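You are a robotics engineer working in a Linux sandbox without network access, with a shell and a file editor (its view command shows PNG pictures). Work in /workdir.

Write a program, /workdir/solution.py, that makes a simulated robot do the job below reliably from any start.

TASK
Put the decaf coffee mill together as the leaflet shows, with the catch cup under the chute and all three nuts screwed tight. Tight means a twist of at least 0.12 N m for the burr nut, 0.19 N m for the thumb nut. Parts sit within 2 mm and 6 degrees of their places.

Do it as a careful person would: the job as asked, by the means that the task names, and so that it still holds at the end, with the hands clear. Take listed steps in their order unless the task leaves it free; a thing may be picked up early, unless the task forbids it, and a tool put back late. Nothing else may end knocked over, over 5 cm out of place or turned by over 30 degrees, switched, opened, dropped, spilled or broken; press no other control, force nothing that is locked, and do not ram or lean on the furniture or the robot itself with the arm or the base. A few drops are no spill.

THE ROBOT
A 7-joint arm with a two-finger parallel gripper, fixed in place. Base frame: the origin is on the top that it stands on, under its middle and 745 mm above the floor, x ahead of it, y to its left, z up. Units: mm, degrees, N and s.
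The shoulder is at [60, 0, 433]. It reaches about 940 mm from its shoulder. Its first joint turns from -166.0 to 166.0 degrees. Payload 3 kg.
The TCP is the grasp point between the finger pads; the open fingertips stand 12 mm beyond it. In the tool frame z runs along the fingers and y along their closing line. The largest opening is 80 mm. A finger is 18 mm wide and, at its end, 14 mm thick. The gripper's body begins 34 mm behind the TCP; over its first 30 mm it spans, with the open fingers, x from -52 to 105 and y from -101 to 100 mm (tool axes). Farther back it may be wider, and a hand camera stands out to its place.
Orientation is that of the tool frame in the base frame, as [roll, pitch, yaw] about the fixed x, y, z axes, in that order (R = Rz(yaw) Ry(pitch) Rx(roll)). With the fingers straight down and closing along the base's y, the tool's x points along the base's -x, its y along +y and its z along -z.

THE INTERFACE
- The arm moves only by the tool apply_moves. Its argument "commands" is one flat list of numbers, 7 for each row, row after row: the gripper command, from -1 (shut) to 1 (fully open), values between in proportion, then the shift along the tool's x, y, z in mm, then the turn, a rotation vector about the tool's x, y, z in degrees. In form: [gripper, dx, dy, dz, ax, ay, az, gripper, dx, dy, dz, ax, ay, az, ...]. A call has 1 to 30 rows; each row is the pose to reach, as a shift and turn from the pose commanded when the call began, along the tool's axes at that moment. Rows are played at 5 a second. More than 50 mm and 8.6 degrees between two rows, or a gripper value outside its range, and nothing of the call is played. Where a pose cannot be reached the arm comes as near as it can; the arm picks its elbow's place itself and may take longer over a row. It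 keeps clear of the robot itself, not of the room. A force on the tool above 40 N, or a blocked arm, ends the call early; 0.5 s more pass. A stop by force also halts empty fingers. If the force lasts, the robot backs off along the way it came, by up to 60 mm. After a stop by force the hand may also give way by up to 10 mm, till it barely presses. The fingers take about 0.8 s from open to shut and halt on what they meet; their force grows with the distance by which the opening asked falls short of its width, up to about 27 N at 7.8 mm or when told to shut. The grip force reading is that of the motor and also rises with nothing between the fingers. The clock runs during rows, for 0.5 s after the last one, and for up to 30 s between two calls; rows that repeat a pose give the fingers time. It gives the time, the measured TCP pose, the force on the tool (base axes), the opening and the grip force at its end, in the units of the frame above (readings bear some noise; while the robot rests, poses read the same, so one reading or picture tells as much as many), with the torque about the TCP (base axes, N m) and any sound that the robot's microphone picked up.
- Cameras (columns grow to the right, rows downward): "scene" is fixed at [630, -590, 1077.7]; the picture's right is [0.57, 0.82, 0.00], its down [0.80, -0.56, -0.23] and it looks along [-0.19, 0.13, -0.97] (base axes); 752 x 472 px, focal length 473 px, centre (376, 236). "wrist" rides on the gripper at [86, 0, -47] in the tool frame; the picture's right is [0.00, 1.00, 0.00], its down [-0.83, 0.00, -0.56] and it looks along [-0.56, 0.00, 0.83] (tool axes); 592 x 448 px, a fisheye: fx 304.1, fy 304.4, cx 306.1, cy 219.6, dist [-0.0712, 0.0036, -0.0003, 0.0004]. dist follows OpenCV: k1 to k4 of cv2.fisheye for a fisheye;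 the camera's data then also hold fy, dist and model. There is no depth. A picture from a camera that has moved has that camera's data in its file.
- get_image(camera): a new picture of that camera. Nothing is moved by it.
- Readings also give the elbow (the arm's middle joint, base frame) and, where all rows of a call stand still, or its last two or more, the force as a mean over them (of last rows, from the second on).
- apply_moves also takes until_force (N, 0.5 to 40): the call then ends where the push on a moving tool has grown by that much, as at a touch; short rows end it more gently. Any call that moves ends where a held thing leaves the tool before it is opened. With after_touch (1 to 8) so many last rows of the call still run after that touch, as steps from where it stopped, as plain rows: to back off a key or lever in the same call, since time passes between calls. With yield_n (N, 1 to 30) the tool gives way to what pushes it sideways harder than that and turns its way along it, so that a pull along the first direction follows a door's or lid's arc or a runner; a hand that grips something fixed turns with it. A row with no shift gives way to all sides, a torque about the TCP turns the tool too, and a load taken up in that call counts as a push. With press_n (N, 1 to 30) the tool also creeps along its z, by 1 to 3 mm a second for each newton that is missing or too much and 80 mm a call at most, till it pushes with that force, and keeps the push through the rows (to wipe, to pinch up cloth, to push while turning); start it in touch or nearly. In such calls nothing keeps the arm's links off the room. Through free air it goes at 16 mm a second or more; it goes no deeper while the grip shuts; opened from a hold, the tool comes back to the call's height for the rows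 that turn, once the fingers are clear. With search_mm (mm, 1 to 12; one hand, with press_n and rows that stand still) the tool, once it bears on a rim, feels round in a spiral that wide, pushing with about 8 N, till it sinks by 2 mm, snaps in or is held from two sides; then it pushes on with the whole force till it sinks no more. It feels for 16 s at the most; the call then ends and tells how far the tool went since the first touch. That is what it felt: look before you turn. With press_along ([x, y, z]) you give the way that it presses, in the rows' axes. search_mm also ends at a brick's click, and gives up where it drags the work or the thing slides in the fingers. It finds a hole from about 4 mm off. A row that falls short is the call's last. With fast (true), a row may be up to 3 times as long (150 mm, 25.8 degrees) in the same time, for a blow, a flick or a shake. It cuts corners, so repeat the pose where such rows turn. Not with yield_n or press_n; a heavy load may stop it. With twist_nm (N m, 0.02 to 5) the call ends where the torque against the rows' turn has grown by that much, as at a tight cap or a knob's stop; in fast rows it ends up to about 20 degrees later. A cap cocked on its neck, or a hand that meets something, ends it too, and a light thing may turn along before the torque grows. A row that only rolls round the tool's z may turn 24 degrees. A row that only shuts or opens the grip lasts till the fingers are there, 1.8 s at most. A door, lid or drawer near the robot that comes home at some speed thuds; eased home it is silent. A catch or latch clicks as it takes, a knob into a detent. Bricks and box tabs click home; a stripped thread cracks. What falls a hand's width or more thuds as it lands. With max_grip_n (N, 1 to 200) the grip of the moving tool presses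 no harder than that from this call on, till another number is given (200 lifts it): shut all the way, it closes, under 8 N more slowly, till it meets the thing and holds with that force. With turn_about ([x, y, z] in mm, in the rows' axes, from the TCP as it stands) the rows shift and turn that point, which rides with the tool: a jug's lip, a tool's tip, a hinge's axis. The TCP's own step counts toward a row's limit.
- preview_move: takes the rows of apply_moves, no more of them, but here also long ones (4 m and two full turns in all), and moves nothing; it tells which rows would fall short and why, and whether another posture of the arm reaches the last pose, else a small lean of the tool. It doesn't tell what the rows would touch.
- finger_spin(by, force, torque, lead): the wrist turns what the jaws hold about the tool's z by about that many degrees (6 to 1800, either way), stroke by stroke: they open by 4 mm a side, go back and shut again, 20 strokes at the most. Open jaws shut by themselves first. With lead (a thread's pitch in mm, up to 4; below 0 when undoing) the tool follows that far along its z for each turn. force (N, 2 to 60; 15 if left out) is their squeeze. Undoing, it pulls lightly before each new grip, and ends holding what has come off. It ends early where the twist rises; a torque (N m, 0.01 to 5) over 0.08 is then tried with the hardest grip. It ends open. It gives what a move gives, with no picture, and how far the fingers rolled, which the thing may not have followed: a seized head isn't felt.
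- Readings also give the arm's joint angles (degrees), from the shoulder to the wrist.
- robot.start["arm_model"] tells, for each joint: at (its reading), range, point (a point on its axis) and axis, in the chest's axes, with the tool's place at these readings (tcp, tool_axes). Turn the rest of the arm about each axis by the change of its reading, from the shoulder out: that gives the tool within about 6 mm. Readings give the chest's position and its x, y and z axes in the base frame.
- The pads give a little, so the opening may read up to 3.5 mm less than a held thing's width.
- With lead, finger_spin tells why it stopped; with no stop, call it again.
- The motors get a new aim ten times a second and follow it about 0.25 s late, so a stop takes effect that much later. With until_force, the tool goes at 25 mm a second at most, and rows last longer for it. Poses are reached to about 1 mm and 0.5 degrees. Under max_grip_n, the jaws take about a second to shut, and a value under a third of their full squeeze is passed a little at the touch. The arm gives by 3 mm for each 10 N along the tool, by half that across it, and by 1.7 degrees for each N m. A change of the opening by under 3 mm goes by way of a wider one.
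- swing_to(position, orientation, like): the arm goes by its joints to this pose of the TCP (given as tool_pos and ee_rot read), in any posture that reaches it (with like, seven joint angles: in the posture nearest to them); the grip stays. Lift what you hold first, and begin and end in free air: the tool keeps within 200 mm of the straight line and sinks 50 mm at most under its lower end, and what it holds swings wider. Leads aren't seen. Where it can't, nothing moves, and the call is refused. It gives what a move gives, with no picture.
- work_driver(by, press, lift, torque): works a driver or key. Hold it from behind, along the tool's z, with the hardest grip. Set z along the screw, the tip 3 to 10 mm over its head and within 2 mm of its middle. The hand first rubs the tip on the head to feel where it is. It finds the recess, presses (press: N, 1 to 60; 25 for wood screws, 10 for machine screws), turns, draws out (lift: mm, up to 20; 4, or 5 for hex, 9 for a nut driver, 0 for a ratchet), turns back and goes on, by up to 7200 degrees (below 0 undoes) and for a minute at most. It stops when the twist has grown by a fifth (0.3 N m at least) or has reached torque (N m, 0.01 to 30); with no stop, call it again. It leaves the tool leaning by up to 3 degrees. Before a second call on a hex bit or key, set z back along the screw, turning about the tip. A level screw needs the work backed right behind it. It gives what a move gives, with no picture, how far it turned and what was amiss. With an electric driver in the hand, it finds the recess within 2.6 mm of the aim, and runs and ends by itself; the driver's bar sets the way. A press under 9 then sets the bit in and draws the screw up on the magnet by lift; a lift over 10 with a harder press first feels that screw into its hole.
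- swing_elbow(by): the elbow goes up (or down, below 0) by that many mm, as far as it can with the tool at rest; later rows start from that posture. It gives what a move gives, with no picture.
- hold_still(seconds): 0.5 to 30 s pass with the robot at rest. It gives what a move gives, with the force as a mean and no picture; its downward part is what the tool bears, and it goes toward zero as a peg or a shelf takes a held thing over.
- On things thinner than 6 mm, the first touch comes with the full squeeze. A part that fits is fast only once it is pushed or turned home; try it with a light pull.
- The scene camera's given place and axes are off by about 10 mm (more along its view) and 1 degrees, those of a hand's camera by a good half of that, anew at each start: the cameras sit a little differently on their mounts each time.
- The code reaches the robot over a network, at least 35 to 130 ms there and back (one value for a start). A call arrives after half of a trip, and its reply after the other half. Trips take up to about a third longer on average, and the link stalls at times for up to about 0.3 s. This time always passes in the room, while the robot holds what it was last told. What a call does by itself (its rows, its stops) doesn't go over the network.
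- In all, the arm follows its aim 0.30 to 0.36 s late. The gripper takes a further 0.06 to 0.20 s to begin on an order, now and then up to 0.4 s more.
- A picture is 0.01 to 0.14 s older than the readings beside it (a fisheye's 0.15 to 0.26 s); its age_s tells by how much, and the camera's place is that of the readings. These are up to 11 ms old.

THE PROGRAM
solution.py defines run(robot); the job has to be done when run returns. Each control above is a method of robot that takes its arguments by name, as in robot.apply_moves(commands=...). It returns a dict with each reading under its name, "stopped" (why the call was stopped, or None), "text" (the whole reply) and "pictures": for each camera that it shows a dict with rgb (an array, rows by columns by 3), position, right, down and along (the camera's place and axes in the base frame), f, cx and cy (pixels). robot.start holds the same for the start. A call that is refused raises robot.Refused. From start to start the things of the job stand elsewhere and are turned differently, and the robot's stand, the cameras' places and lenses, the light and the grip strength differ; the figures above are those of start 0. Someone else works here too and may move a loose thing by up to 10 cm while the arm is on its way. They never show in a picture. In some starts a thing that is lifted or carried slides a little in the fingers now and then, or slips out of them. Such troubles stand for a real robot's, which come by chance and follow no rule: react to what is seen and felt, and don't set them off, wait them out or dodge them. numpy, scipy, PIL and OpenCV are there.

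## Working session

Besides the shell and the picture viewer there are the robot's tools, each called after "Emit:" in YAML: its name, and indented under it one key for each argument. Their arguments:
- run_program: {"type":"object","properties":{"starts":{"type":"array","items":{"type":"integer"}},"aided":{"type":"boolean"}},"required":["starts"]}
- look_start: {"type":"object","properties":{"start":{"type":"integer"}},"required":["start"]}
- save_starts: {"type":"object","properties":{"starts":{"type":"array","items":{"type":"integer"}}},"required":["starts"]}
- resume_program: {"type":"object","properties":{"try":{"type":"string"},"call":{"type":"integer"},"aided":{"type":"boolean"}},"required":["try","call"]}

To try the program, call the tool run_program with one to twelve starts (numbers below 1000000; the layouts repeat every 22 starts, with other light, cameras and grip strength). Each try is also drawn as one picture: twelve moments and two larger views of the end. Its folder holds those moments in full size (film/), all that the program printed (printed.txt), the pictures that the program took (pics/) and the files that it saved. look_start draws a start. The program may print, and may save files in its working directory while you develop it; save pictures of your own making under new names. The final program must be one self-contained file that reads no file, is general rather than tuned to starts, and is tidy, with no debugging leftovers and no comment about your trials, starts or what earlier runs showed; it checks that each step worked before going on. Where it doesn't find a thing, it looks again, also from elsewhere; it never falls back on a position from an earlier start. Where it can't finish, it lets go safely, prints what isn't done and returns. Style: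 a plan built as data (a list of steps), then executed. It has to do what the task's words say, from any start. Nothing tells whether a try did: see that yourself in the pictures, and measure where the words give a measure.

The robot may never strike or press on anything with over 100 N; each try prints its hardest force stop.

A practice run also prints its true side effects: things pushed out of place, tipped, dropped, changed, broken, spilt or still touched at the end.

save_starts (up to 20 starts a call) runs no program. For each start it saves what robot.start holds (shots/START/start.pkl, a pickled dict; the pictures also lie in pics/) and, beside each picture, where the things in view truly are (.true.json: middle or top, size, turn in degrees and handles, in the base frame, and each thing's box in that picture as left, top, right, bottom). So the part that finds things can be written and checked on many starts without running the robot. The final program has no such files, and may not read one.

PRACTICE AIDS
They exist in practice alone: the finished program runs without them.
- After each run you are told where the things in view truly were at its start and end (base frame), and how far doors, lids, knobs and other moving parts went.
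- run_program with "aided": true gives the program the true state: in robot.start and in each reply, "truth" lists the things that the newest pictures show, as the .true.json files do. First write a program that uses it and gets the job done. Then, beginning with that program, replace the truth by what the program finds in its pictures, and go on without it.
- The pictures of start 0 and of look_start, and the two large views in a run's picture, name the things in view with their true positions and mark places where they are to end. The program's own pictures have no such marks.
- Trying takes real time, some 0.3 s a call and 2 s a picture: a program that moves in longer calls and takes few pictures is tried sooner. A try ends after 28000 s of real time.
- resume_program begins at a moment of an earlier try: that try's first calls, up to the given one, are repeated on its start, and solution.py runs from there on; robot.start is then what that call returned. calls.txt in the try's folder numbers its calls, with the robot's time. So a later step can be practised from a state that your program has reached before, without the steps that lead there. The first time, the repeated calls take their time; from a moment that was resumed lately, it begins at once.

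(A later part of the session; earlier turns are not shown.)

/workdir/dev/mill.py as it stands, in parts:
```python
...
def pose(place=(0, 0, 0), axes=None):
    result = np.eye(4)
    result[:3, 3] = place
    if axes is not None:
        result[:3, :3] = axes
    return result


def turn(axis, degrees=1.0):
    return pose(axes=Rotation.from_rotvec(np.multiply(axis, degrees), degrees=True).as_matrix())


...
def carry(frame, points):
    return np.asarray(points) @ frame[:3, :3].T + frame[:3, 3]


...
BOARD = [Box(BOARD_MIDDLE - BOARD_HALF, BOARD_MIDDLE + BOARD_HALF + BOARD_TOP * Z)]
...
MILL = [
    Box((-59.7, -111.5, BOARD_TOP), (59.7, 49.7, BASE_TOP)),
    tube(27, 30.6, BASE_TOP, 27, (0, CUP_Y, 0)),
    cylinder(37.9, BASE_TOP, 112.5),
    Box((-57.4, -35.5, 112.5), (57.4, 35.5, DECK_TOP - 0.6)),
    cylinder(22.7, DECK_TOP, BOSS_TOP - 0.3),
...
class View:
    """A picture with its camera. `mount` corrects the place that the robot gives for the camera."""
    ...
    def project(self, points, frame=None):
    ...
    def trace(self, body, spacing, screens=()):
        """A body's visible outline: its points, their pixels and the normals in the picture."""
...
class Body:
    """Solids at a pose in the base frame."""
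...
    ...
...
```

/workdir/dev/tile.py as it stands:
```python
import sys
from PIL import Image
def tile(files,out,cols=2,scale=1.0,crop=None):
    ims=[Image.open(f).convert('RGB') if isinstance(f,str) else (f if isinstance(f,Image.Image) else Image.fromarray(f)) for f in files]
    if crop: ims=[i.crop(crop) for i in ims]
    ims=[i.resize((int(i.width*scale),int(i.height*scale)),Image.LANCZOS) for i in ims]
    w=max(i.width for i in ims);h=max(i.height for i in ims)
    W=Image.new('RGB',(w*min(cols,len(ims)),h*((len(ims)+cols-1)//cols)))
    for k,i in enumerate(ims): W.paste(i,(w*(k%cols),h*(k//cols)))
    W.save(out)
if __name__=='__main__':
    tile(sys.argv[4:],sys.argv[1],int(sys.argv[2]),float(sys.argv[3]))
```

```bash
    for body in bodies:
        enough = body.clearance(points, radii, enough)
        if enough < -5:
            break
    return enough


class Arm:
    """The robot's controls, with its latest readings."""

    def __init__(self, robot):
        self.robot = robot
        self.asked = 80
        self.read(robot.start)

    def read(self, reply):
        self.tool = pose(reply["tool_pos"], Rotation.from_euler("xyz", reply["ee_rot"], degrees=True).as_matrix())
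        self.joints = np.array(reply["joint angles"])
        self.opening = reply["gripper_width"]
        self.force, self.torque = np.array(reply["contact_force"]), np.array(reply["wrist_torque"])
        self.stopped, self.text = reply["stopped"], reply["text"]

    def call(self, control, **arguments):
        try:
            self.read(getattr(self.robot, control)(**arguments))
        except self.robot.Refused as refusal:
            raise Trouble(f"{control} was refused: {refusal}") from refusal

    def play(self, steps, **options):
        rows = [[self.asked / 40 - 1, *step] for step in steps]
        self.call("apply_moves", commands=np.ravel(rows).tolist(), **options)

    def line(self, goal, pace=20, **options):
        """Moves the tool straight to the goal, by about `pace` mm a row."""
        way = offset(self.tool, goal)
        count = int(np.clip(np.ceil(max(norm(way[:3]) / pace, norm(way[3:]) / 6)), 1, 30))
        self.play([way * (k + 1) / count for k in range(count)], **options)

    def settle(self, goal, within=0.25):
        """Works off what a move has left over."""
        for _ in range(3):
            way = offset(self.tool, goal)
            if norm(way[:3]) < within and norm(way[3:]) < 1.5 * within:
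                break
            self.line(goal, 8)

    def swing(self, goal, joints):
        angles = Rotation.from_matrix(goal[:3, :3]).as_euler("xyz", degrees=True)
        self.call("swing_to", position=goal[:3, 3].tolist(), orientation=angles.tolist(), like=joints.tolist())

    def grip(self, opening, force=200):
        self.asked = float(np.clip(opening, 0, 80))
        self.play([np.zeros(6)] * 2, max_grip_n=force)

    def rest(self):
        self.call("hold_still", seconds=0.5)

    def picture(self, camera="wrist"):
        self.rest()
        return self.robot.get_image(camera=camera)["pictures"][camera]
EOF
cat > src/g_cell.py <<'EOF'


# ---------------------------------------------------------------------------------------------
# The workplace: what stands where, and how to get about in it
# ---------------------------------------------------------------------------------------------

class Workplace:
    """Knows the bodies around the arm, and takes the hand and its camera safely among them."""

    TRAVEL_GAP = 22

    def __init__(self, robot):
        self.arm = Arm(robot)
        self.kinematics = Kinematics(robot.start)
        self.mount = np.eye(4)
        self.mill = None
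        self.table = Body([Box((-2000, -2000, -100), (2000, 2000, 0))])
        self.trunk = Body(ROBOT_TRUNK)
        self.fixed = [Body(ROBOT_PLATE)]
        self.unseen = [Body([Box((-2000, -2000, 0), (2000, 2000, 270))])]
        self.loose, self.built = [], []
        self.load = None

    def obstacles(self, but=()):
        bodies = [self.table, self.trunk] + self.fixed + self.unseen + self.built + self.loose
        return [body for body in bodies if body not in but]

    def screens(self, but=()):
        return [body for body in [self.trunk] + self.fixed + self.built + self.loose if body not in but]

    def arm_gap(self, joints):
        """The least gap round the links. They stay over the table and the robot's own plate, since
        walls may stand anywhere else."""
        balls, radii = self.kinematics.balls(joints), self.kinematics.ball_radii
        outer = self.kinematics.ball_links >= 5
        gap = self.trunk.clearance(balls[:, outer].reshape(-1, 3), np.tile(radii[outer], len(balls)), 30) + 8
        gap = clearance(self.obstacles([self.trunk]), np.eye(4), balls.reshape(-1, 3), np.tile(radii, len(balls)), gap)
        if self.mill is not None:
            corners = into(self.mill, skin(ROBOT_PLATE[:1], 500))[:, :2]
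            low, high = np.minimum(corners.min(axis=0), (-700, -600)), np.maximum(corners.max(axis=0), (640, 350))
            local = into(self.mill, balls)[..., :2]
            gap = min(gap, np.min(np.minimum(local - low, high - local).min(axis=2) - radii))
        return gap

    def travel_balls(self):
        points, radii = hand_balls(self.arm.opening, 10)
        if self.load is not None:
            held = carry(self.load.frame, skin(self.load.solids, 10))
            points, radii = np.vstack([points, held]), np.r_[radii, np.ones(len(held))]
        return points, radii

    def swing_is_free(self, start, end, balls, gap):
        count = int(np.abs((end - start) * (1, 1, 0.6, 1, 0.5, 0.5, 0.25)).sum() / 1.5) + 3
        path = np.linspace(start, end, count)
        tools = self.kinematics.tools(path)
        places = tools[:, :3, 3]
        return (norm(places - np.linspace(places[0], places[-1], count)).max() < 130
                and places[:, 2].min() > places[[0, -1], 2].min() - 25
                and self.arm_gap(path[1:]) > 0
                and clearance(self.obstacles(), tools[1:], *balls, gap) >= gap)

    def waypoints(self, tool):
        """Poses over the given one, and nearer to the middle of the arm's reach."""
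        out = (tool[:3, 3] - self.kinematics.points[0]) * (1, 1, 0)
        upright = aligning(tool[:3, 2], -Z)[:3, :3] @ tool[:3, :3]
        leans = [tool[:3, :3]] + [upright] * int(angle_between(tool[:3, 2], -Z) > 10)
        heights = [tool[2, 3] + 50] + [z for z in (190, 270, 340, 420) if z > tool[2, 3] + 80]
        return [pose((*(tool[:3, 3] + share * (520 - norm(out)) * unit(out))[:2], z), axes)
                for z in heights for share in (0, 0.2, 0.5, 1) for axes in leans]

    def route(self, goal, joints):
        """The postures of a short free way to the goal."""
        vias = self.waypoints(self.arm.tool) + self.waypoints(goal)
        vias += self.waypoints(self.kinematics.tools((self.arm.joints + joints) / 2)[0])
        postures, reached = self.kinematics.solve(vias)
        nodes = np.vstack([self.arm.joints, joints, postures[reached]])
        tools = [self.arm.tool, goal] + list(np.array(vias)[reached])
        balls = self.travel_balls()
        gaps = [clearance(self.obstacles(), tool, *balls, self.TRAVEL_GAP + 4) - 4 for tool in tools]
        cost = 25 + norm((nodes[:, None] - nodes) * (1, 1, 1, 1, 0.6, 0.6, 0.4))
        cost[:, [k for k in range(2, len(nodes)) if gaps[k] < self.TRAVEL_GAP / 2 or self.arm_gap(nodes[k]) < 5]] = np.inf
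        free = set()
        for _ in range(400):
            total, before = dijkstra(cost, indices=0, return_predecessors=True)
            if np.isinf(total[1]):
                break
            way = [1]
            while way[0]:
                way.insert(0, before[way[0]])
            for a, b in zip(way, way[1:]):
                if (a, b) not in free and not self.swing_is_free(nodes[a], nodes[b], balls, min(gaps[a], gaps[b])):
                    cost[a, b] = np.inf
                    break
                free.add((a, b))
            else:
                return [(tools[k], nodes[k]) for k in way[1:]]
        return None

    def travel(self, goal, joints):
        route = self.route(goal, joints)
        if route is None:
            raise Trouble("there is no free way for the arm")
        for tool, posture in route:
            self.arm.swing(tool, posture)
            if self.arm.stopped:
                raise Trouble(f"the arm was stopped on its way: {self.arm.stopped}")

    def view(self):
        return View(self.arm.picture(), self.mount, self.arm.opening)

    def look_at(self, target, distance, earlier=(), slant=15, but=(), roll_apart=0):
        """A picture of the target from about that distance and slant, from another side than the
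        earlier views."""
        options = list(itertools.product((1, 1.25, 1.6, 2.1), (0, 15, 30, 45), range(0, 360, 30), range(0, 360, 45)))
        far, lean, side, roll = np.array([o for o in options if o[1] or not o[2]], float).T
        back = np.sin(np.radians(lean))[:, None] * heading(side) + np.cos(np.radians(lean))[:, None] * Z
        right = unit(np.cross(heading(roll), back))
        cameras = np.tile(np.eye(4), (len(far), 1, 1))
        cameras[:, :3] = np.stack([right, np.cross(right, back), -back, target + distance * far[:, None] * back], 2)
        tools = cameras @ inverse(HAND_CAMERA)
        joints, reached = self.kinematics.solve(tools)
        cost = (4 * (far - 1) + np.abs(lean - slant) / 30 + (angle_between(tools[:, :3, 2], -Z) / 45) ** 2
                + self.kinematics.strain(joints) + norm(joints - self.arm.joints) / 200)
        for view in earlier:
            cost += 4 * np.maximum(1 - angle_between(back, view.eye - target) / 40, 0)
            if roll_apart:
                cost += 3 * np.maximum(1 - angle_between(right, view.frame[:3, 0]) / roll_apart, 0)
        balls = self.travel_balls()
        tries = 0
        for k in sorted(np.flatnonzero(reached), key=cost.__getitem__):
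            if (any(body.hides(cameras[k, :3, 3], target[None])[0] for body in self.screens(but))
                    or clearance(self.obstacles(), tools[k], *balls, 30) < 28 or self.arm_gap(joints[k]) < 15):
                continue
            try:
                self.travel(tools[k], joints[k])
                return self.view()
            except Trouble:
                tries += 1
                if tries == 4:
                    break
        return None

    def find_fixtures(self):
        """Finds the board with the mill and the leaflet, and how the hand camera sits."""
        overview = [View(picture) for picture in self.arm.robot.start["pictures"].values()]
        board = find_board(overview)
        for side in (0, 50, -50, 100, -100):
            if board is None:
                overview += filter(None, [self.look_at(500 * heading(side), 450), View(self.arm.picture("scene"))])
                board = find_board(overview)
        if board is None:
            raise Trouble("the parts board was not found")
        views = []
        for x in (-200, 0, 200):
            views += filter(None, [self.look_at(carry(board, (x, 0, 0)), 430, views[-1:], roll_apart=60)])
        board = find_board(overview + views)
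        if board is None or not views:
            raise Trouble("the parts board could not be looked at")
        self.mill, self.mount = calibrate(views, find_mill(views, board), self.mount, (8, 6, 4, 3, 2))
        self.fixed += [Body(BOARD, self.mill), Body(PEGS + RESTS, self.mill), Body(MILL + SWITCH, self.mill)]
        for x in (-250, 50):
            views += filter(None, [self.look_at(carry(self.mill, (x, 170, 100)), 380, slant=25)])
        score, leaflet = find_leaflet(views, self.mill)
        behind = Body([Box((-520, 130, 0), (100, 400, 270))], self.mill)
        self.fixed.append(Body(LEAFLET, leaflet) if score > 0.3 else behind)
        self.unseen = [Body([Box((-2000, -2000, 0), (2000, 2000, 95))])]
        close = []
        for _ in range(4):
            close += filter(None, [self.look_at(carry(self.mill, (0, -10, 140)), 190, close, 30, self.fixed, 90)])
        self.mill, self.mount = calibrate(views + close, self.mill, self.mount, (5, 3, 2, 2, 1.5, 1.5))
        if edge_score(close, Body(MILL, self.mill))[0] < 0.3:
            raise Trouble("the mill was not found")
        self.fixed[1:4] = [Body(body.solids, self.mill) for body in self.fixed[1:4]]
        return views + close

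    def survey(self):
        """Pictures of the whole board and the table round it."""
        stations = [(x, -190) for x in around(360, 180)] + [(x, 70) for x in (400, 270, 130, -130, -270, -400)]
        views = [self.look_at(carry(self.mill, (x, y, 30)), 240, slant=10) for x, y in stations + [(0, 120)]]
        return list(filter(None, views))
EOF
sed -i 's/^from scipy.spatial.transform import Rotation/from scipy.sparse.csgraph import dijkstra\nfrom scipy.spatial.transform import Rotation/' src/a_geometry.py
cat > dev/build.py <<'EOF'
import glob,sys
src=''.join(open(f).read() for f in sorted(glob.glob('/workdir/src/*.py')))
open('/workdir/dev/mill.py','w').write(src)
for h in sys.argv[1:]: src+='\n\n'+open(f'/workdir/dev/{h}.py').read()
open('/workdir/solution.py','w').write(src)
EOF
cat > dev/h_log.py <<'EOF'
import pickle, time, json
np.set_printoptions(precision=2, suppress=True, linewidth=170)
_call=Arm.call
_STD=('time_s','tool_pos','ee_rot','contact_force','wrist_torque','gripper_','joint angles','elbow','chest','joints allow','stops so')
def _logged(self,control,**a):
    try: _call(self,control,**a)
    except Trouble as e:
        print('   !!',e); raise
    extra=' | '.join(l for l in self.text.split('\n') if not l.startswith(_STD))
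    opt={k:v for k,v in a.items() if k not in('commands','position','orientation','like','seconds')}
    dq=f" dq={np.abs(self.joints-a['like']).max():.0f} q={self.joints.round().astype(int)}" if 'like' in a else ''
    if control!='hold_still' or extra:
        print(f"   [{self.text.split()[1]}] {control[:5]} p={self.tool[:3,3]} tilt={angle_between(self.tool[:3,2],-Z):.1f} w={self.opening} F={self.force} Tz={self.torque[2]}{dq} {opt or ''} {extra}")
Arm.call=_logged
def true_mill(robot,T=None):
    for t in T or robot.get_image(camera='wrist').get('truth') or []:
        if t['name']=='mill base': return pose((*t['centre'][:2],0))@turn(Z,t['yaw'])@pose((0,31,0))
EOF
cat > dev/h_survey.py <<'EOF'
def run(robot):
    t0=time.time(); c0=time.process_time()
    W=Workplace(robot)
    a=W.find_fixtures()
    print('fix',time.time()-t0,time.process_time()-c0)
    b=W.survey()
    pickle.dump(dict(mill=W.mill,mount=W.mount,na=len(a),nb=len(b),leaflet=W.fixed[-1].frame),open('survey.pkl','wb'))
    print('\n'*30,'mill',carry(W.mill,(0,-31,0)),bearing(W.mill[:3,0]),'mount',offset(np.eye(4),W.mount),'leaflet',W.fixed[-1].frame[:2,3],bearing(W.fixed[-1].frame[:3,0]),len(a),len(b),time.time()-t0,time.process_time()-c0)
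EOF
python3 dev/build.py h_log h_survey; cat > dev/t1.py <<'EOF'
from mill import *
import pickle,time,json
np.set_printoptions(precision=1,suppress=True)
for s in range(22):
    d=pickle.load(open(f'shots/{s}/start.pkl','rb'))
    t=time.time(); b=find_board([View(p) for p in d['pictures'].values()])
    m=[t_ for c in ('scene','wrist') for t_ in json.load(open(f'shots/{s}/pics/000_{c}.true.json'))['things'] if t_['name']=='mill base']
    K=Kinematics(d); A=type('r',(),{'start':d}); a=Arm(A)
    q,ok=K.solve(a.tool)
    print(s,b[:2,3],round(bearing(b[:3,0])),m and (into(b,m[0]['centre'])[:2],m[0]['yaw']),round(time.time()-t,1),q,ok)
EOF
python3 dev/t1.py
```

```text
0 [ 320. -380.] 90 [] 0.8 [[-19.1 -13.6   0.  139.3  -0.   54.3 -19.1]] [ True]
1 [495.  -56.6] 135 (array([15.2, 34.2]), 135.0) 0.9 [[-46.1 -18.   -0.  150.7   0.   47.3 -46.1]] [ True]
2 [428.9  23.9] 133 (array([ 9.8, 44.1]), 135.0) 0.9 [[  3.4 -16.7  -0.  144.5   0.   52.2   3.4]] [ True]
3 [401.3 106. ] 136 (array([-16.2,  33. ]), 135.0) 0.9 [[-24.4 -34.4  -0.  157.1   0.   57.5 -24.5]] [ True]
4 [526.8  -5.7] 134 (array([ 1. , 41.8]), 135.0) 0.8 [[-15.6 -14.8   0.  147.   -0.   47.8 -15.6]] [ True]
5 [459.7  -1. ] 134 (array([ 0.3, 47.9]), 135.0) 0.9 [[  5.  -24.7  -0.  155.1   0.   49.6   5. ]] [ True]
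6 [480.8  14.1] 135 (array([ 5.4, 24. ]), 135.0) 1.0 [[  4.5 -29.9  -0.  156.    0.   54.    4.5]] [ True]
7 [430. 320.] 0 (array([ -5., -44.]), 180.0) 1.0 [[ 24.9  -0.2  -0.  133.7   0.   46.5  24.9]] [ True]
8 [386.5  60.4] 134 (array([ 5. , 40.3]), 135.0) 1.0 [[-15.7 -12.1   0.  148.5  -0.   43.6 -15.8]] [ True]
9 [490.8 -40.4] 134 (array([ 0.1, 42.7]), 135.0) 1.0 [[ 30.3  -6.6   0.  139.7  -0.   47.   30.3]] [ True]
10 [487.9  35.4] 135 [] 0.9 [[-46.2 -16.6   0.  140.5  -0.   56.2 -46.2]] [ True]
11 [477.3 -46. ] 135 (array([-4.8, 29.2]), 135.0) 0.9 [[-52.9 -33.6   0.  157.7  -0.   55.9 -52.9]] [ True]
12 [385. 320.] 0 (array([-10., -44.]), 180.0) 0.9 [[ 21.4 -25.3   0.  149.6  -0.   55.7  21.4]] [ True]
13 [ 305. -375.] 90 (array([ 0., 29.]), 90.0) 0.9 [[-76.5 -11.3   0.  150.4  -0.   40.9 -76.5]] [ True]
14 [ 265. -430.] 90 (array([ 5., 39.]), 90.0) 0.9 [[-74.7 -15.1   0.  144.   -0.   51.1 -74.7]] [ True]
15 [379.5 316.7] 1 (array([ -5.2, -40.6]), 180.0) 0.9 [[ 71.7  -6.1  -0.  138.5   0.   47.6  71.6]] [ True]
16 [372.7 355.7] 42 (array([ 7.7, 36.5]), 45.0) 0.9 [[ 33.7 -15.1   0.  144.6  -0.   50.4  33.7]] [ True]
17 [ 277.5 -429.9] 89 (array([ 4. , 51.6]), 90.0) 0.9 [[-89.7   4.4  -0.  132.8  -0.   42.8 -89.7]] [ True]
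18 [265.6 320.4] 179 (array([-10.1,  44.2]), -180.0) 0.9 [[ 34.6 -12.5   0.  146.2  -0.   46.3  34.6]] [ True]
19 [468.1  76.7] 134 (array([ 0.7, 59.3]), 135.0) 0.9 [[ 20.3  -3.8   0.  132.1  -0.   51.7  20.3]] [ True]
20 [370. 365.] 0 (array([  5., -39.]), 180.0) 0.9 [[ 90.6 -12.4  -0.  148.3   0.   44.1  90.6]] [ True]
21 [ 255. -440.] 90 (array([15., 29.]), 90.0) 0.9 [[-48.7  -6.1   0.  134.9  -0.   51.2 -48.7]] [ True]
```

Emit:
run_program:
  starts: [8,16,7]
  aided: true

```text
start 8: the program ran to its end; ended at 91 s after 61 calls; force stops 0; side effects: none; picture: runs/007_start8/film.png
truly, at the start (base frame, mm): catch cup middle [576.0, -217.0, 43.0], turned -54.0 degrees; sweeper wheel middle [467.0, -138.0, 20.0], turned -106.0 degrees; cone burr middle [431.0, -22.0, 22.0], turned -39.0 degrees; burr chamber middle [598.0, -57.0, 28.0], turned 151.0 degrees; ring burr middle [666.0, -181.0, 13.0], turned -57.0 degrees; bridge plate middle [209.0, 124.0, 28.0], turned 135.0 degrees; spring middle [367.0, 250.0, 35.0], turned 149.0 degrees; spring middle [508.0, 162.0, 23.0], turned 144.0 degrees; hopper middle [146.0, 257.0, 52.0], turned 118.0 degrees; hopper lid middle [243.0, 378.0, 28.0], turned 19.0 degrees; burr nut middle [317.0, 166.0, 20.0], turned 2.0 degrees; thumb nut middle [179.0, 22.0, 7.0], turned -100.0 degrees; thumb nut middle [472.0, 123.0, 19.0], turned -81.0 degrees; coffee mill leaflet middle [286.0, -246.0, 133.0], turned 133.0 degrees; mill base middle [354.0, 36.0, 100.0], turned 135.0 degrees; blue parts board middle [382.0, 64.0, 14.0], turned 135.0 degrees
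truly, at the end (base frame, mm): catch cup middle [576.0, -217.0, 43.0], turned -54.0 degrees; sweeper wheel middle [467.0, -138.0, 20.0], turned -106.0 degrees; cone burr middle [431.0, -22.0, 22.0], turned -39.0 degrees; burr chamber middle [598.0, -57.0, 28.0], turned 151.0 degrees; ring burr middle [666.0, -181.0, 13.0], turned -57.0 degrees; bridge plate middle [209.0, 124.0, 28.0], turned 135.0 degrees; spring middle [367.0, 250.0, 35.0], turned 149.0 degrees; spring middle [508.0, 162.0, 23.0], turned 144.0 degrees; hopper middle [146.0, 257.0, 52.0], turned 118.0 degrees; hopper lid middle [243.0, 378.0, 28.0], turned 19.0 degrees; burr nut middle [317.0, 166.0, 20.0], turned 2.0 degrees; thumb nut middle [179.0, 22.0, 7.0], turned -100.0 degrees; thumb nut middle [472.0, 123.0, 19.0], turned -81.0 degrees; coffee mill leaflet middle [286.0, -246.0, 133.0], turned 133.0 degrees; mill base middle [354.0, 36.0, 100.0], turned 135.0 degrees; blue parts board middle [382.0, 64.0, 14.0], turned 135.0 degrees
Tz=-0.02  mean force: [0.05, 0.15, 0.06]
   [57.2] swing p=[470.7 147.4 189.1] tilt=19.3 w=79.8 F=[0.6 0.1 0.1] Tz=0.0 dq=1 q=[ 17  16   1 136   8  46  12]  
   [58.3] hold_ p=[470.7 147.4 189.2] tilt=19.3 w=79.8 F=[ 0.3  0.1 -0.3] Tz=0.01  mean force: [0.06, 0.0, -0.25]
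   [60.4] swing p=[351.8 270.9 189. ] tilt=19.8 w=79.8 F=[ 0.3 -0.1 -0.4] Tz=-0.04 dq=2 q=[ 40  12   2 143   3  45  -7]  
   [61.5] hold_ p=[352.  270.8 188.9] tilt=19.9 w=79.8 F=[ 0.  -0.1 -0.1] Tz=0.01  mean force: [0.13, 0.0, -0.01]
   [63.8] swing p=[213.2 406.  189. ] tilt=19.2 w=79.8 F=[-0.5  0.5  0.6] Tz=-0.03 dq=2 q=[ 70  16   1 137  -9  46 -12]  
   [64.9] hold_ p=[213.3 405.9 189. ] tilt=19.2 w=79.8 F=[-0.2  0.5 -0.2] Tz=-0.01  mean force: [0.06, 0.03, 0.02]
   [68.2] swing p=[ 10.6 280.7 186.1] tilt=25.7 w=79.8 F=[0.2 0.3 0.2] Tz=0.03 dq=6 q=[ 96   2   6 159  -6  45 -30]  
   [69.3] hold_ p=[ 10.6 280.7 186.2] tilt=25.7 w=79.8 F=[ 0.4 -0.4  0.1] Tz=0.0  mean force: [-0.12, -0.03, 0.1]
   [72.8] swing p=[224.1 126.5 169.4] tilt=45.7 w=79.8 F=[0.4 0.  0.3] Tz=-0.01 dq=1 q=[ 46   8  -2 159  -9  58  12]  
   [73.8] hold_ p=[224.  126.7 169.3] tilt=45.7 w=79.8 F=[ 0.3 -0.6  0.4] Tz=0.04  mean force: [0.23, 0.34, 0.07]
   [76.7] swing p=[454.4  57.8 222.1] tilt=0.2 w=79.8 F=[-0.2 -0.7 -0.3] Tz=0.01 dq=17 q=[ 25   0 -17 157   0  23 -12]  
   [78.9] swing p=[ 378.6 -127.4  189.1] tilt=19.1 w=79.8 F=[ 0.1  0.8 -0.5] Tz=0.01 dq=3 q=[-17   5  -3 154 -10  40 -12]  
   [80.0] hold_ p=[ 378.8 -127.1  189.1] tilt=19.1 w=79.8 F=[0.  0.4 0.9] Tz=0.02  mean force: [-0.06, -0.11, 0.09]
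   [82.2] swing p=[ 477.4 -226.9  188.9] tilt=19.2 w=79.8 F=[ 0.6  0.9 -0.9] Tz=-0.01 dq=1 q=[-24  20  -2 129 -10  48 -18]  
   [83.3] hold_ p=[ 477.4 -226.6  189.1] tilt=19.1 w=79.8 F=[0.3 0.1 0.1] Tz=0.0  mean force: [0.04, -0.05, -0.28]
   [85.6] swing p=[ 569.5 -318.6  189.7] tilt=19.1 w=79.8 F=[0.8 0.6 0.5] Tz=0.02 dq=2 q=[-27  37  -3 101  -8  60 -24]  
   [86.7] hold_ p=[ 569.5 -318.3  189.7] tilt=19.1 w=79.8 F=[-0.2  0.6 -0.2] Tz=-0.01  mean force: [-0.09, -0.11, -0.34]
   [89.6] swing p=[ 316.7 -102.6  169.3] tilt=45.7 w=79.8 F=[-0.3 -0.6  0. ] Tz=-0.01 dq=1 q=[-25  15  -1 147   7  64  18]  
   [90.7] hold_ p=[ 316.9 -102.8  169.2] tilt=45.7 w=79.8 F=[-0.9  0.1  0.3] Tz=0.01  mean force: [-0.31, 0.24, -0.15]






























 mill [354.2   35.84   0.  ] 134.92612675081946 mount [ 3.25 -0.55  5.27  0.29 -0.08 -0.16] leaflet [ 286.98 -246.21] 132.43290454307433 9 11 69.98282480239868 16.290650866

start 16: the program ran to its end; ended at 87 s after 61 calls; force stops 0; side effects: none; picture: runs/007_start16/film.png
truly, at the start (base frame, mm): catch cup middle [480.0, 309.0, 43.0], turned 138.0 degrees; sweeper wheel middle [437.0, 257.0, 20.0], turned -36.0 degrees; cone burr middle [236.0, 243.0, 22.0], turned 161.0 degrees; burr chamber middle [316.0, 92.0, 28.0], turned 123.0 degrees; ring burr middle [184.0, 330.0, 23.0], turned -105.0 degrees; bridge plate middle [442.0, 534.0, 28.0], turned 45.0 degrees; spring middle [561.0, 303.0, 23.0], turned 135.0 degrees; spring middle [386.0, 610.0, 7.0], turned 11.0 degrees; hopper middle [289.0, 584.0, 28.0], turned -132.0 degrees; hopper lid middle [658.0, 513.0, 28.0], turned 13.0 degrees; burr nut middle [285.0, 472.0, 20.0], turned 135.0 degrees; thumb nut middle [411.0, 651.0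, 7.0], turned 167.0 degrees; thumb nut middle [562.0, 627.0, 19.0], turned 179.0 degrees; mill base middle [354.0, 388.0, 100.0], turned 45.0 degrees; blue parts board middle [382.0, 361.0, 14.0], turned 45.0 degrees
truly, at the end (base frame, mm): catch cup middle [480.0, 309.0, 43.0], turned 138.0 degrees; sweeper wheel middle [437.0, 257.0, 20.0], turned -36.0 degrees; cone burr middle [236.0, 243.0, 22.0], turned 161.0 degrees; burr chamber middle [316.0, 92.0, 28.0], turned 123.0 degrees; ring burr middle [184.0, 330.0, 23.0], turned -105.0 degrees; bridge plate middle [442.0, 534.0, 28.0], turned 45.0 degrees; spring middle [561.0, 303.0, 23.0], turned 135.0 degrees; spring middle [386.0, 610.0, 7.0], turned 11.0 degrees; hopper middle [289.0, 584.0, 28.0], turned -132.0 degrees; hopper lid middle [658.0, 513.0, 28.0], turned 13.0 degrees; burr nut middle [285.0, 472.0, 20.0], turned 135.0 degrees; thumb nut middle [411.0, 651.0, 7.0], turned 167.0 degrees; thumb nut middle [562.0, 627.0, 19.0], turned 179.0 degrees; mill base middle [354.0, 388.0, 100.0], turned 45.0 degrees; blue parts board middle [382.0, 361.0, 14.0], turned 45.0 degrees; coffee mill leaflet middle [10.0, 445.0, 133.0], turned 34.0 degrees
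[347.6 172.2 187.5] tilt=22.6 w=79.7 F=[-0.2  0.8 -0.3] Tz=0.0  mean force: [-0.01, 0.1, -0.1]
   [53.8] swing p=[469.8 277.4 189.1] tilt=19.3 w=79.7 F=[-0.9  0.   0.6] Tz=-0.01 dq=2 q=[ 28  22   3 126  12  49  23]  
   [54.9] hold_ p=[469.7 277.3 188.9] tilt=19.2 w=79.7 F=[ 1.3 -0.1 -0.4] Tz=0.0  mean force: [0.06, 0.11, 0.38]
   [57.7] swing p=[597.3 403.9 189.1] tilt=19.2 w=79.7 F=[-0.4 -0.2  0. ] Tz=-0.01 dq=1 q=[32 48  2 80 10 68 30]  
   [58.8] hold_ p=[597.4 404.  189.3] tilt=19.2 w=79.7 F=[ 0.8 -0.2  0.2] Tz=0.0  mean force: [0.03, 0.23, -0.23]
   [61.6] swing p=[680.7 539.2 183. ] tilt=9.7 w=79.7 F=[-0.5 -0.4 -0.3] Tz=0.05 dq=1 q=[40 70  1 46  6 57 81]  
   [62.7] hold_ p=[681.  539.1 183.4] tilt=9.8 w=79.7 F=[0.7 1.  0.5] Tz=-0.02  mean force: [-0.14, 0.07, -0.05]
   [65.9] swing p=[516.5 710.1 177. ] tilt=25.7 w=79.7 F=[-0.4 -0.3 -0.4] Tz=0.0 dq=0 q=[54 65  3 61 12 30 88]  
   [67.0] hold_ p=[516.6 710.1 177. ] tilt=25.7 w=79.7 F=[-1.1  0.1 -0.2] Tz=-0.01  mean force: [0.06, -0.13, -0.24]
   [69.8] swing p=[470.6 640.6 188.2] tilt=20.1 w=79.7 F=[ 1.   0.2 -0.5] Tz=0.01 dq=1 q=[51 53  5 77 21 46 84]  
   [71.0] hold_ p=[470.8 640.6 188.3] tilt=20.1 w=79.7 F=[0.2 0.6 0.1] Tz=0.01  mean force: [-0.14, 0.12, 0.03]
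   [73.4] swing p=[379.  554.2 189. ] tilt=19.1 w=79.7 F=[0.2 0.3 0.3] Tz=0.01 dq=0 q=[54 40  2 96 18 56 45]  
   [74.5] hold_ p=[379.1 554.2 189. ] tilt=19.1 w=79.7 F=[ 0.8  0.6 -0.4] Tz=0.01  mean force: [0.05, 0.25, -0.12]
   [77.3] swing p=[186.1 382.2 187.9] tilt=20.0 w=79.7 F=[0.6 0.  0. ] Tz=-0.01 dq=2 q=[ 67  12   3 142   6  45  21]  
   [78.5] hold_ p=[186.1 382.5 187.9] tilt=20.1 w=79.7 F=[-0.2  1.   0.5] Tz=0.0  mean force: [-0.06, 0.07, 0.14]
   [80.4] swing p=[ 80.9 304.5 185.5] tilt=25.8 w=79.7 F=[-0.1  0.2 -0.5] Tz=-0.01 dq=9 q=[ 74   4  10 156   8  45  33]  
   [81.5] hold_ p=[ 81.3 304.9 185.5] tilt=25.9 w=79.7 F=[-0.7 -0.2  0.1] Tz=-0.02  mean force: [0.08, 0.03, -0.07]
   [84.4] swing p=[247.1 485.4 239.3] tilt=19.1 w=79.7 F=[-0.1  0.2  0.4] Tz=-0.04 dq=1 q=[ 62  17   3 127  23  48  48]  
   [85.6] swing p=[251.4 498.1 188.5] tilt=19.1 w=79.7 F=[0.7 0.8 0.3] Tz=-0.02 dq=1 q=[ 62  24   4 124  24  43  46]  
   [86.7] hold_ p=[251.3 498.1 188.7] tilt=19.0 w=79.7 F=[-1.   0.6 -0.1] Tz=0.01  mean force: [-0.28, -0.12, 0.14]






























 mill [354.04 390.58   0.  ] 44.72205855965442 mount [ 6.46  1.03 -2.84  0.69  0.01  0.09] leaflet [ 13.35 441.43] 33.576449205917754 9 11 69.5836489200592 16.046851224999997

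start 7: the program ran to its end; ended at 93 s after 61 calls; force stops 0; side effects: none; picture: runs/007_start7/film.png
truly, at the start (base frame, mm): catch cup middle [731.0, 348.0, 43.0], turned -142.0 degrees; sweeper wheel middle [521.0, 481.0, 15.0], turned -73.0 degrees; cone burr middle [307.0, 441.0, 22.0], turned 80.0 degrees; burr chamber middle [625.0, 383.0, 28.0], turned 180.0 degrees; ring burr middle [695.0, 253.0, 23.0], turned 167.0 degrees; bridge plate middle [260.0, 235.0, 28.0], turned 180.0 degrees; spring middle [391.0, 457.0, 35.0], turned -94.0 degrees; spring middle [304.0, 488.0, 23.0], turned -125.0 degrees; hopper middle [275.0, 141.0, 41.0], turned 14.0 degrees; hopper lid middle [197.0, 405.0, 28.0], turned -5.0 degrees; burr nut middle [652.0, 183.0, 20.0], turned 165.0 degrees; thumb nut middle [62.0, 323.0, 7.0], turned -49.0 degrees; thumb nut middle [360.0, 153.0, 10.0], turned -153.0 degrees; mill base middle [425.0, 276.0, 100.0], turned 180.0 degrees; coffee mill leaflet middle [675.0, 25.0, 133.0], turned -175.0 degrees; blue parts board middle [425.0, 315.0, 14.0], turned 180.0 degrees
truly, at the end (base frame, mm): catch cup middle [731.0, 348.0, 43.0], turned -142.0 degrees; sweeper wheel middle [521.0, 481.0, 15.0], turned -73.0 degrees; cone burr middle [307.0, 441.0, 22.0], turned 80.0 degrees; burr chamber middle [625.0, 383.0, 28.0], turned 180.0 degrees; ring burr middle [695.0, 253.0, 23.0], turned 167.0 degrees; bridge plate middle [260.0, 235.0, 28.0], turned 180.0 degrees; spring middle [391.0, 457.0, 35.0], turned -94.0 degrees; spring middle [304.0, 488.0, 23.0], turned -125.0 degrees; hopper middle [275.0, 141.0, 41.0], turned 14.0 degrees; hopper lid middle [197.0, 405.0, 28.0], turned -5.0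 degrees; burr nut middle [652.0, 183.0, 20.0], turned 165.0 degrees; thumb nut middle [62.0, 323.0, 7.0], turned -49.0 degrees; thumb nut middle [360.0, 153.0, 10.0], turned -153.0 degrees; mill base middle [425.0, 276.0, 100.0], turned 180.0 degrees; blue parts board middle [425.0, 315.0, 14.0], turned 180.0 degrees; coffee mill leaflet middle [675.0, 25.0, 133.0], turned -175.0 degrees
=[0.2 0.3 0.2] Tz=-0.03  mean force: [0.07, 0.15, 0.14]
   [59.9] swing p=[429.7 446.4 188.9] tilt=20.1 w=80.1 F=[ 1.   0.7 -0.3] Tz=-0.04 dq=1 q=[ 56  30  -2 114 -25  46 -62]  
   [61.0] hold_ p=[429.7 446.4 188.9] tilt=20.1 w=80.1 F=[ 0.8 -0.3 -1.1] Tz=0.02  mean force: [-0.12, 0.07, 0.18]
   [63.1] swing p=[249.8 446.1 188.5] tilt=20.1 w=80.1 F=[-0.5  0.7 -0.2] Tz=-0.01 dq=2 q=[ 71  20   0 131 -23  44 -46]  
   [64.2] hold_ p=[249.8 446.  188.4] tilt=20.1 w=80.1 F=[-0.4  0.3  0.2] Tz=0.01  mean force: [-0.21, -0.15, 0.26]
   [66.3] swing p=[ 69.4 446.3 188.6] tilt=20.0 w=80.1 F=[-0.2 -0.4  0.4] Tz=0.01 dq=1 q=[ 94  17  -2 135 -14  46 -33]  
   [67.4] hold_ p=[ 69.8 446.4 188.6] tilt=19.9 w=80.1 F=[ 0.1 -0.3 -0.5] Tz=0.01  mean force: [-0.01, 0.04, 0.02]
   [70.3] swing p=[194.9 219.4 177.7] tilt=36.5 w=80.1 F=[-0.5  0.   0.3] Tz=0.04 dq=1 q=[ 60   6   1 156  -6  54 -28]  
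   [71.4] hold_ p=[195.1 219.7 177.7] tilt=37.2 w=80.1 F=[ 0.2  0.9 -0.4] Tz=0.03  mean force: [-0.07, 0.06, 0.21]
   [73.6] swing p=[307.1 170.5 188.7] tilt=20.0 w=80.1 F=[ 0.2 -1.3  0.8] Tz=-0.01 dq=11 q=[ 46   0 -11 160   0  39 -12]  
   [74.7] hold_ p=[307.  170.5 188.7] tilt=20.1 w=80.1 F=[ 0.   0.  -1.2] Tz=0.0  mean force: [0.26, -0.37, -0.07]
   [77.9] swing p=[488.4 295.2 340. ] tilt=0.2 w=80.1 F=[-0.4  0.8 -0.1] Tz=0.02 dq=10 q=[ 44   2 -10 130   0  48 -12]  
   [79.5] swing p=[551.8 185.7 188.9] tilt=20.0 w=80.1 F=[-0.2  0.6  0.2] Tz=0.03 dq=0 q=[ 25  26  -2 119 -12  52 -12]  
   [80.6] hold_ p=[551.6 185.9 189. ] tilt=20.0 w=80.1 F=[0.7 0.9 0.2] Tz=0.02  mean force: [-0.07, 0.24, 0.07]
   [83.1] swing p=[691.3 185.8 188.2] tilt=20.0 w=80.1 F=[0.5 0.3 0.1] Tz=0.0 dq=0 q=[ 21  46  -2  84 -11  66 -19]  
   [84.2] hold_ p=[691.2 186.  188.6] tilt=20.0 w=80.1 F=[-0.5 -0.7 -0.4] Tz=0.01  mean force: [0.06, -0.07, -0.24]
   [86.5] swing p=[804.2 183.7 187.5] tilt=22.6 w=80.1 F=[0.6 0.7 0.1] Tz=0.0 dq=1 q=[ 20  58  -3  65 -24  59 -57]  
   [87.6] hold_ p=[804.1 183.7 187.5] tilt=22.6 w=80.1 F=[-0.4 -0.2  0.2] Tz=-0.01  mean force: [0.01, -0.16, -0.11]
   [91.4] swing p=[437.  120.5 188.6] tilt=20.0 w=80.1 F=[ 0.1 -0.2  1. ] Tz=0.0 dq=0 q=[ 19  12   0 143  -7  45 -20]  
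   [92.6] hold_ p=[437.1 120.5 188.4] tilt=20.1 w=80.1 F=[-0.4 -1.   0.3] Tz=0.03  mean force: [-0.08, -0.01, 0.21]






























 mill [425.57 275.73   0.  ] 179.94795349899894 mount [-6.75  8.73  1.64  0.08  0.04  0.54] leaflet [676.38  20.  ] -173.49368738461382 9 11 70.65432119369507 17.590640174
```

```bash
cd /workdir; cat >> dev/h_log.py <<'EOF'
import builtins
_logf=open('log.txt','w',buffering=1)
def print(*a,**k): builtins.print(*a,**k,file=_logf)
def say(*a): builtins.print(*a); print(*a)
EOF
sed -i "s/'joints allow','stops so')/'joints allow','stops so','mean force')/" dev/h_log.py; sed -i "s/print('\\\\n'\*30,/say(/" dev/h_survey.py; python3 dev/build.py h_log h_survey
cat > dev/data.py <<'EOF'
import sys; sys.path.insert(0,'/workdir/dev')
from mill import *
import pickle,time,json,glob,os
from PIL import Image
from tile import tile
np.set_printoptions(precision=2,suppress=True,linewidth=170)
def pic(f):
    p=json.load(open(f[:-4]+'.json')); p['rgb']=np.array(Image.open(f).convert('RGB')); return p
def load(run,mount=np.eye(4)):
    return [View(pic(f),mount) for f in sorted(glob.glob(run+'/pics/*_wrist.png'))[1:]]
def truth(s):
    T={}
    for f in glob.glob(f'/workdir/shots/{s%22}/pics/*.true.json'):
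        for t in json.load(open(f))['things']: T[(t['name'],tuple(t['centre']))]=t
    return list(T.values())
MILLS={0:(276,-375,90),10:(460,1,135)}
def tmill(s):
    m=[(*t['centre'][:2],t['yaw']) for t in truth(s) if t['name']=='mill base'] or [MILLS[s%22]]
    return pose((*m[0][:2],0))@turn(Z,m[0][2])@pose((0,31,0))
def over(v,bodies,centre=None,half=60,out=300,gain=1.0,spacing=3,label=''):
    c=v.project(bodies[0].middle if centre is None else centre); sc=out/(2*half)
    A=np.array([[sc,0,(half-c[0])*sc],[0,sc,(half-c[1])*sc]])
    im=cv2.warpAffine(v.rgb,A,(out,out),flags=cv2.INTER_CUBIC); im=(255*(im/255.)**(1/gain)).astype(np.uint8)
    for b,col in zip(bodies,[(0,255,0),(255,0,255),(255,255,0),(0,255,255)]*9):
        for q in v.trace(b,spacing)[1]@A[:,:2].T+A[:,2]: cv2.circle(im,(int(round(q[0])),int(round(q[1]))),1 if out>250 else 0,col,-1)
    cv2.putText(im,label,(3,13),0,0.42,(255,255,0),1)
    return im
EOF
cat > dev/t2.py <<'EOF'
from data import *
r='runs/007_start16'; S=pickle.load(open(r+'/survey.pkl','rb')); vs=load(r,S['mount'])
tile([over(v,[Body(MILL,S['mill']),Body(BOARD,S['mill'])],carry(S['mill'],(0,-20,100)),110,380,spacing=5) for v in vs[1:9]],'v/a.png',4)
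EOF
python3 dev/t2.py
```

```text
(no output)
```

View /workdir/v/a.png

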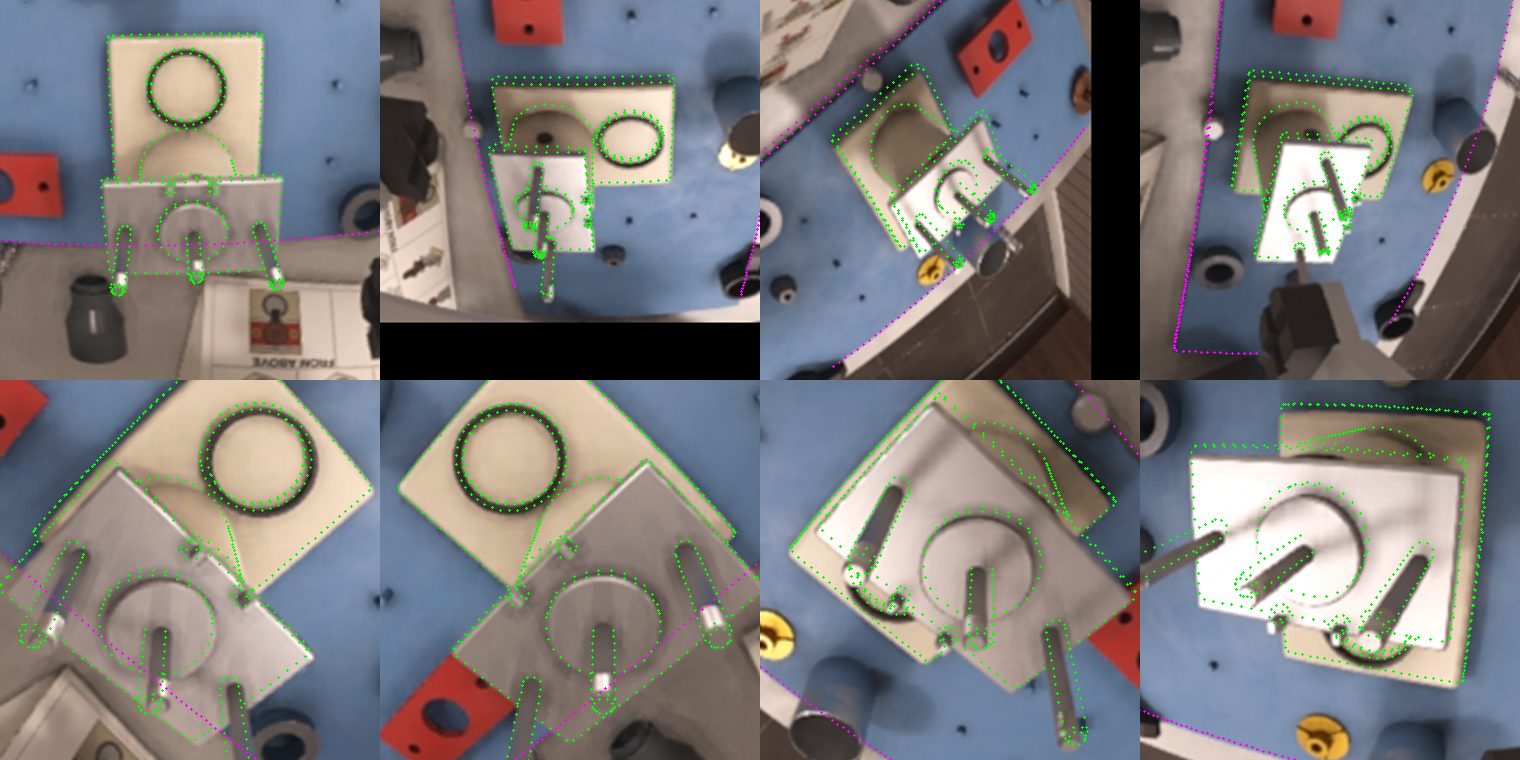

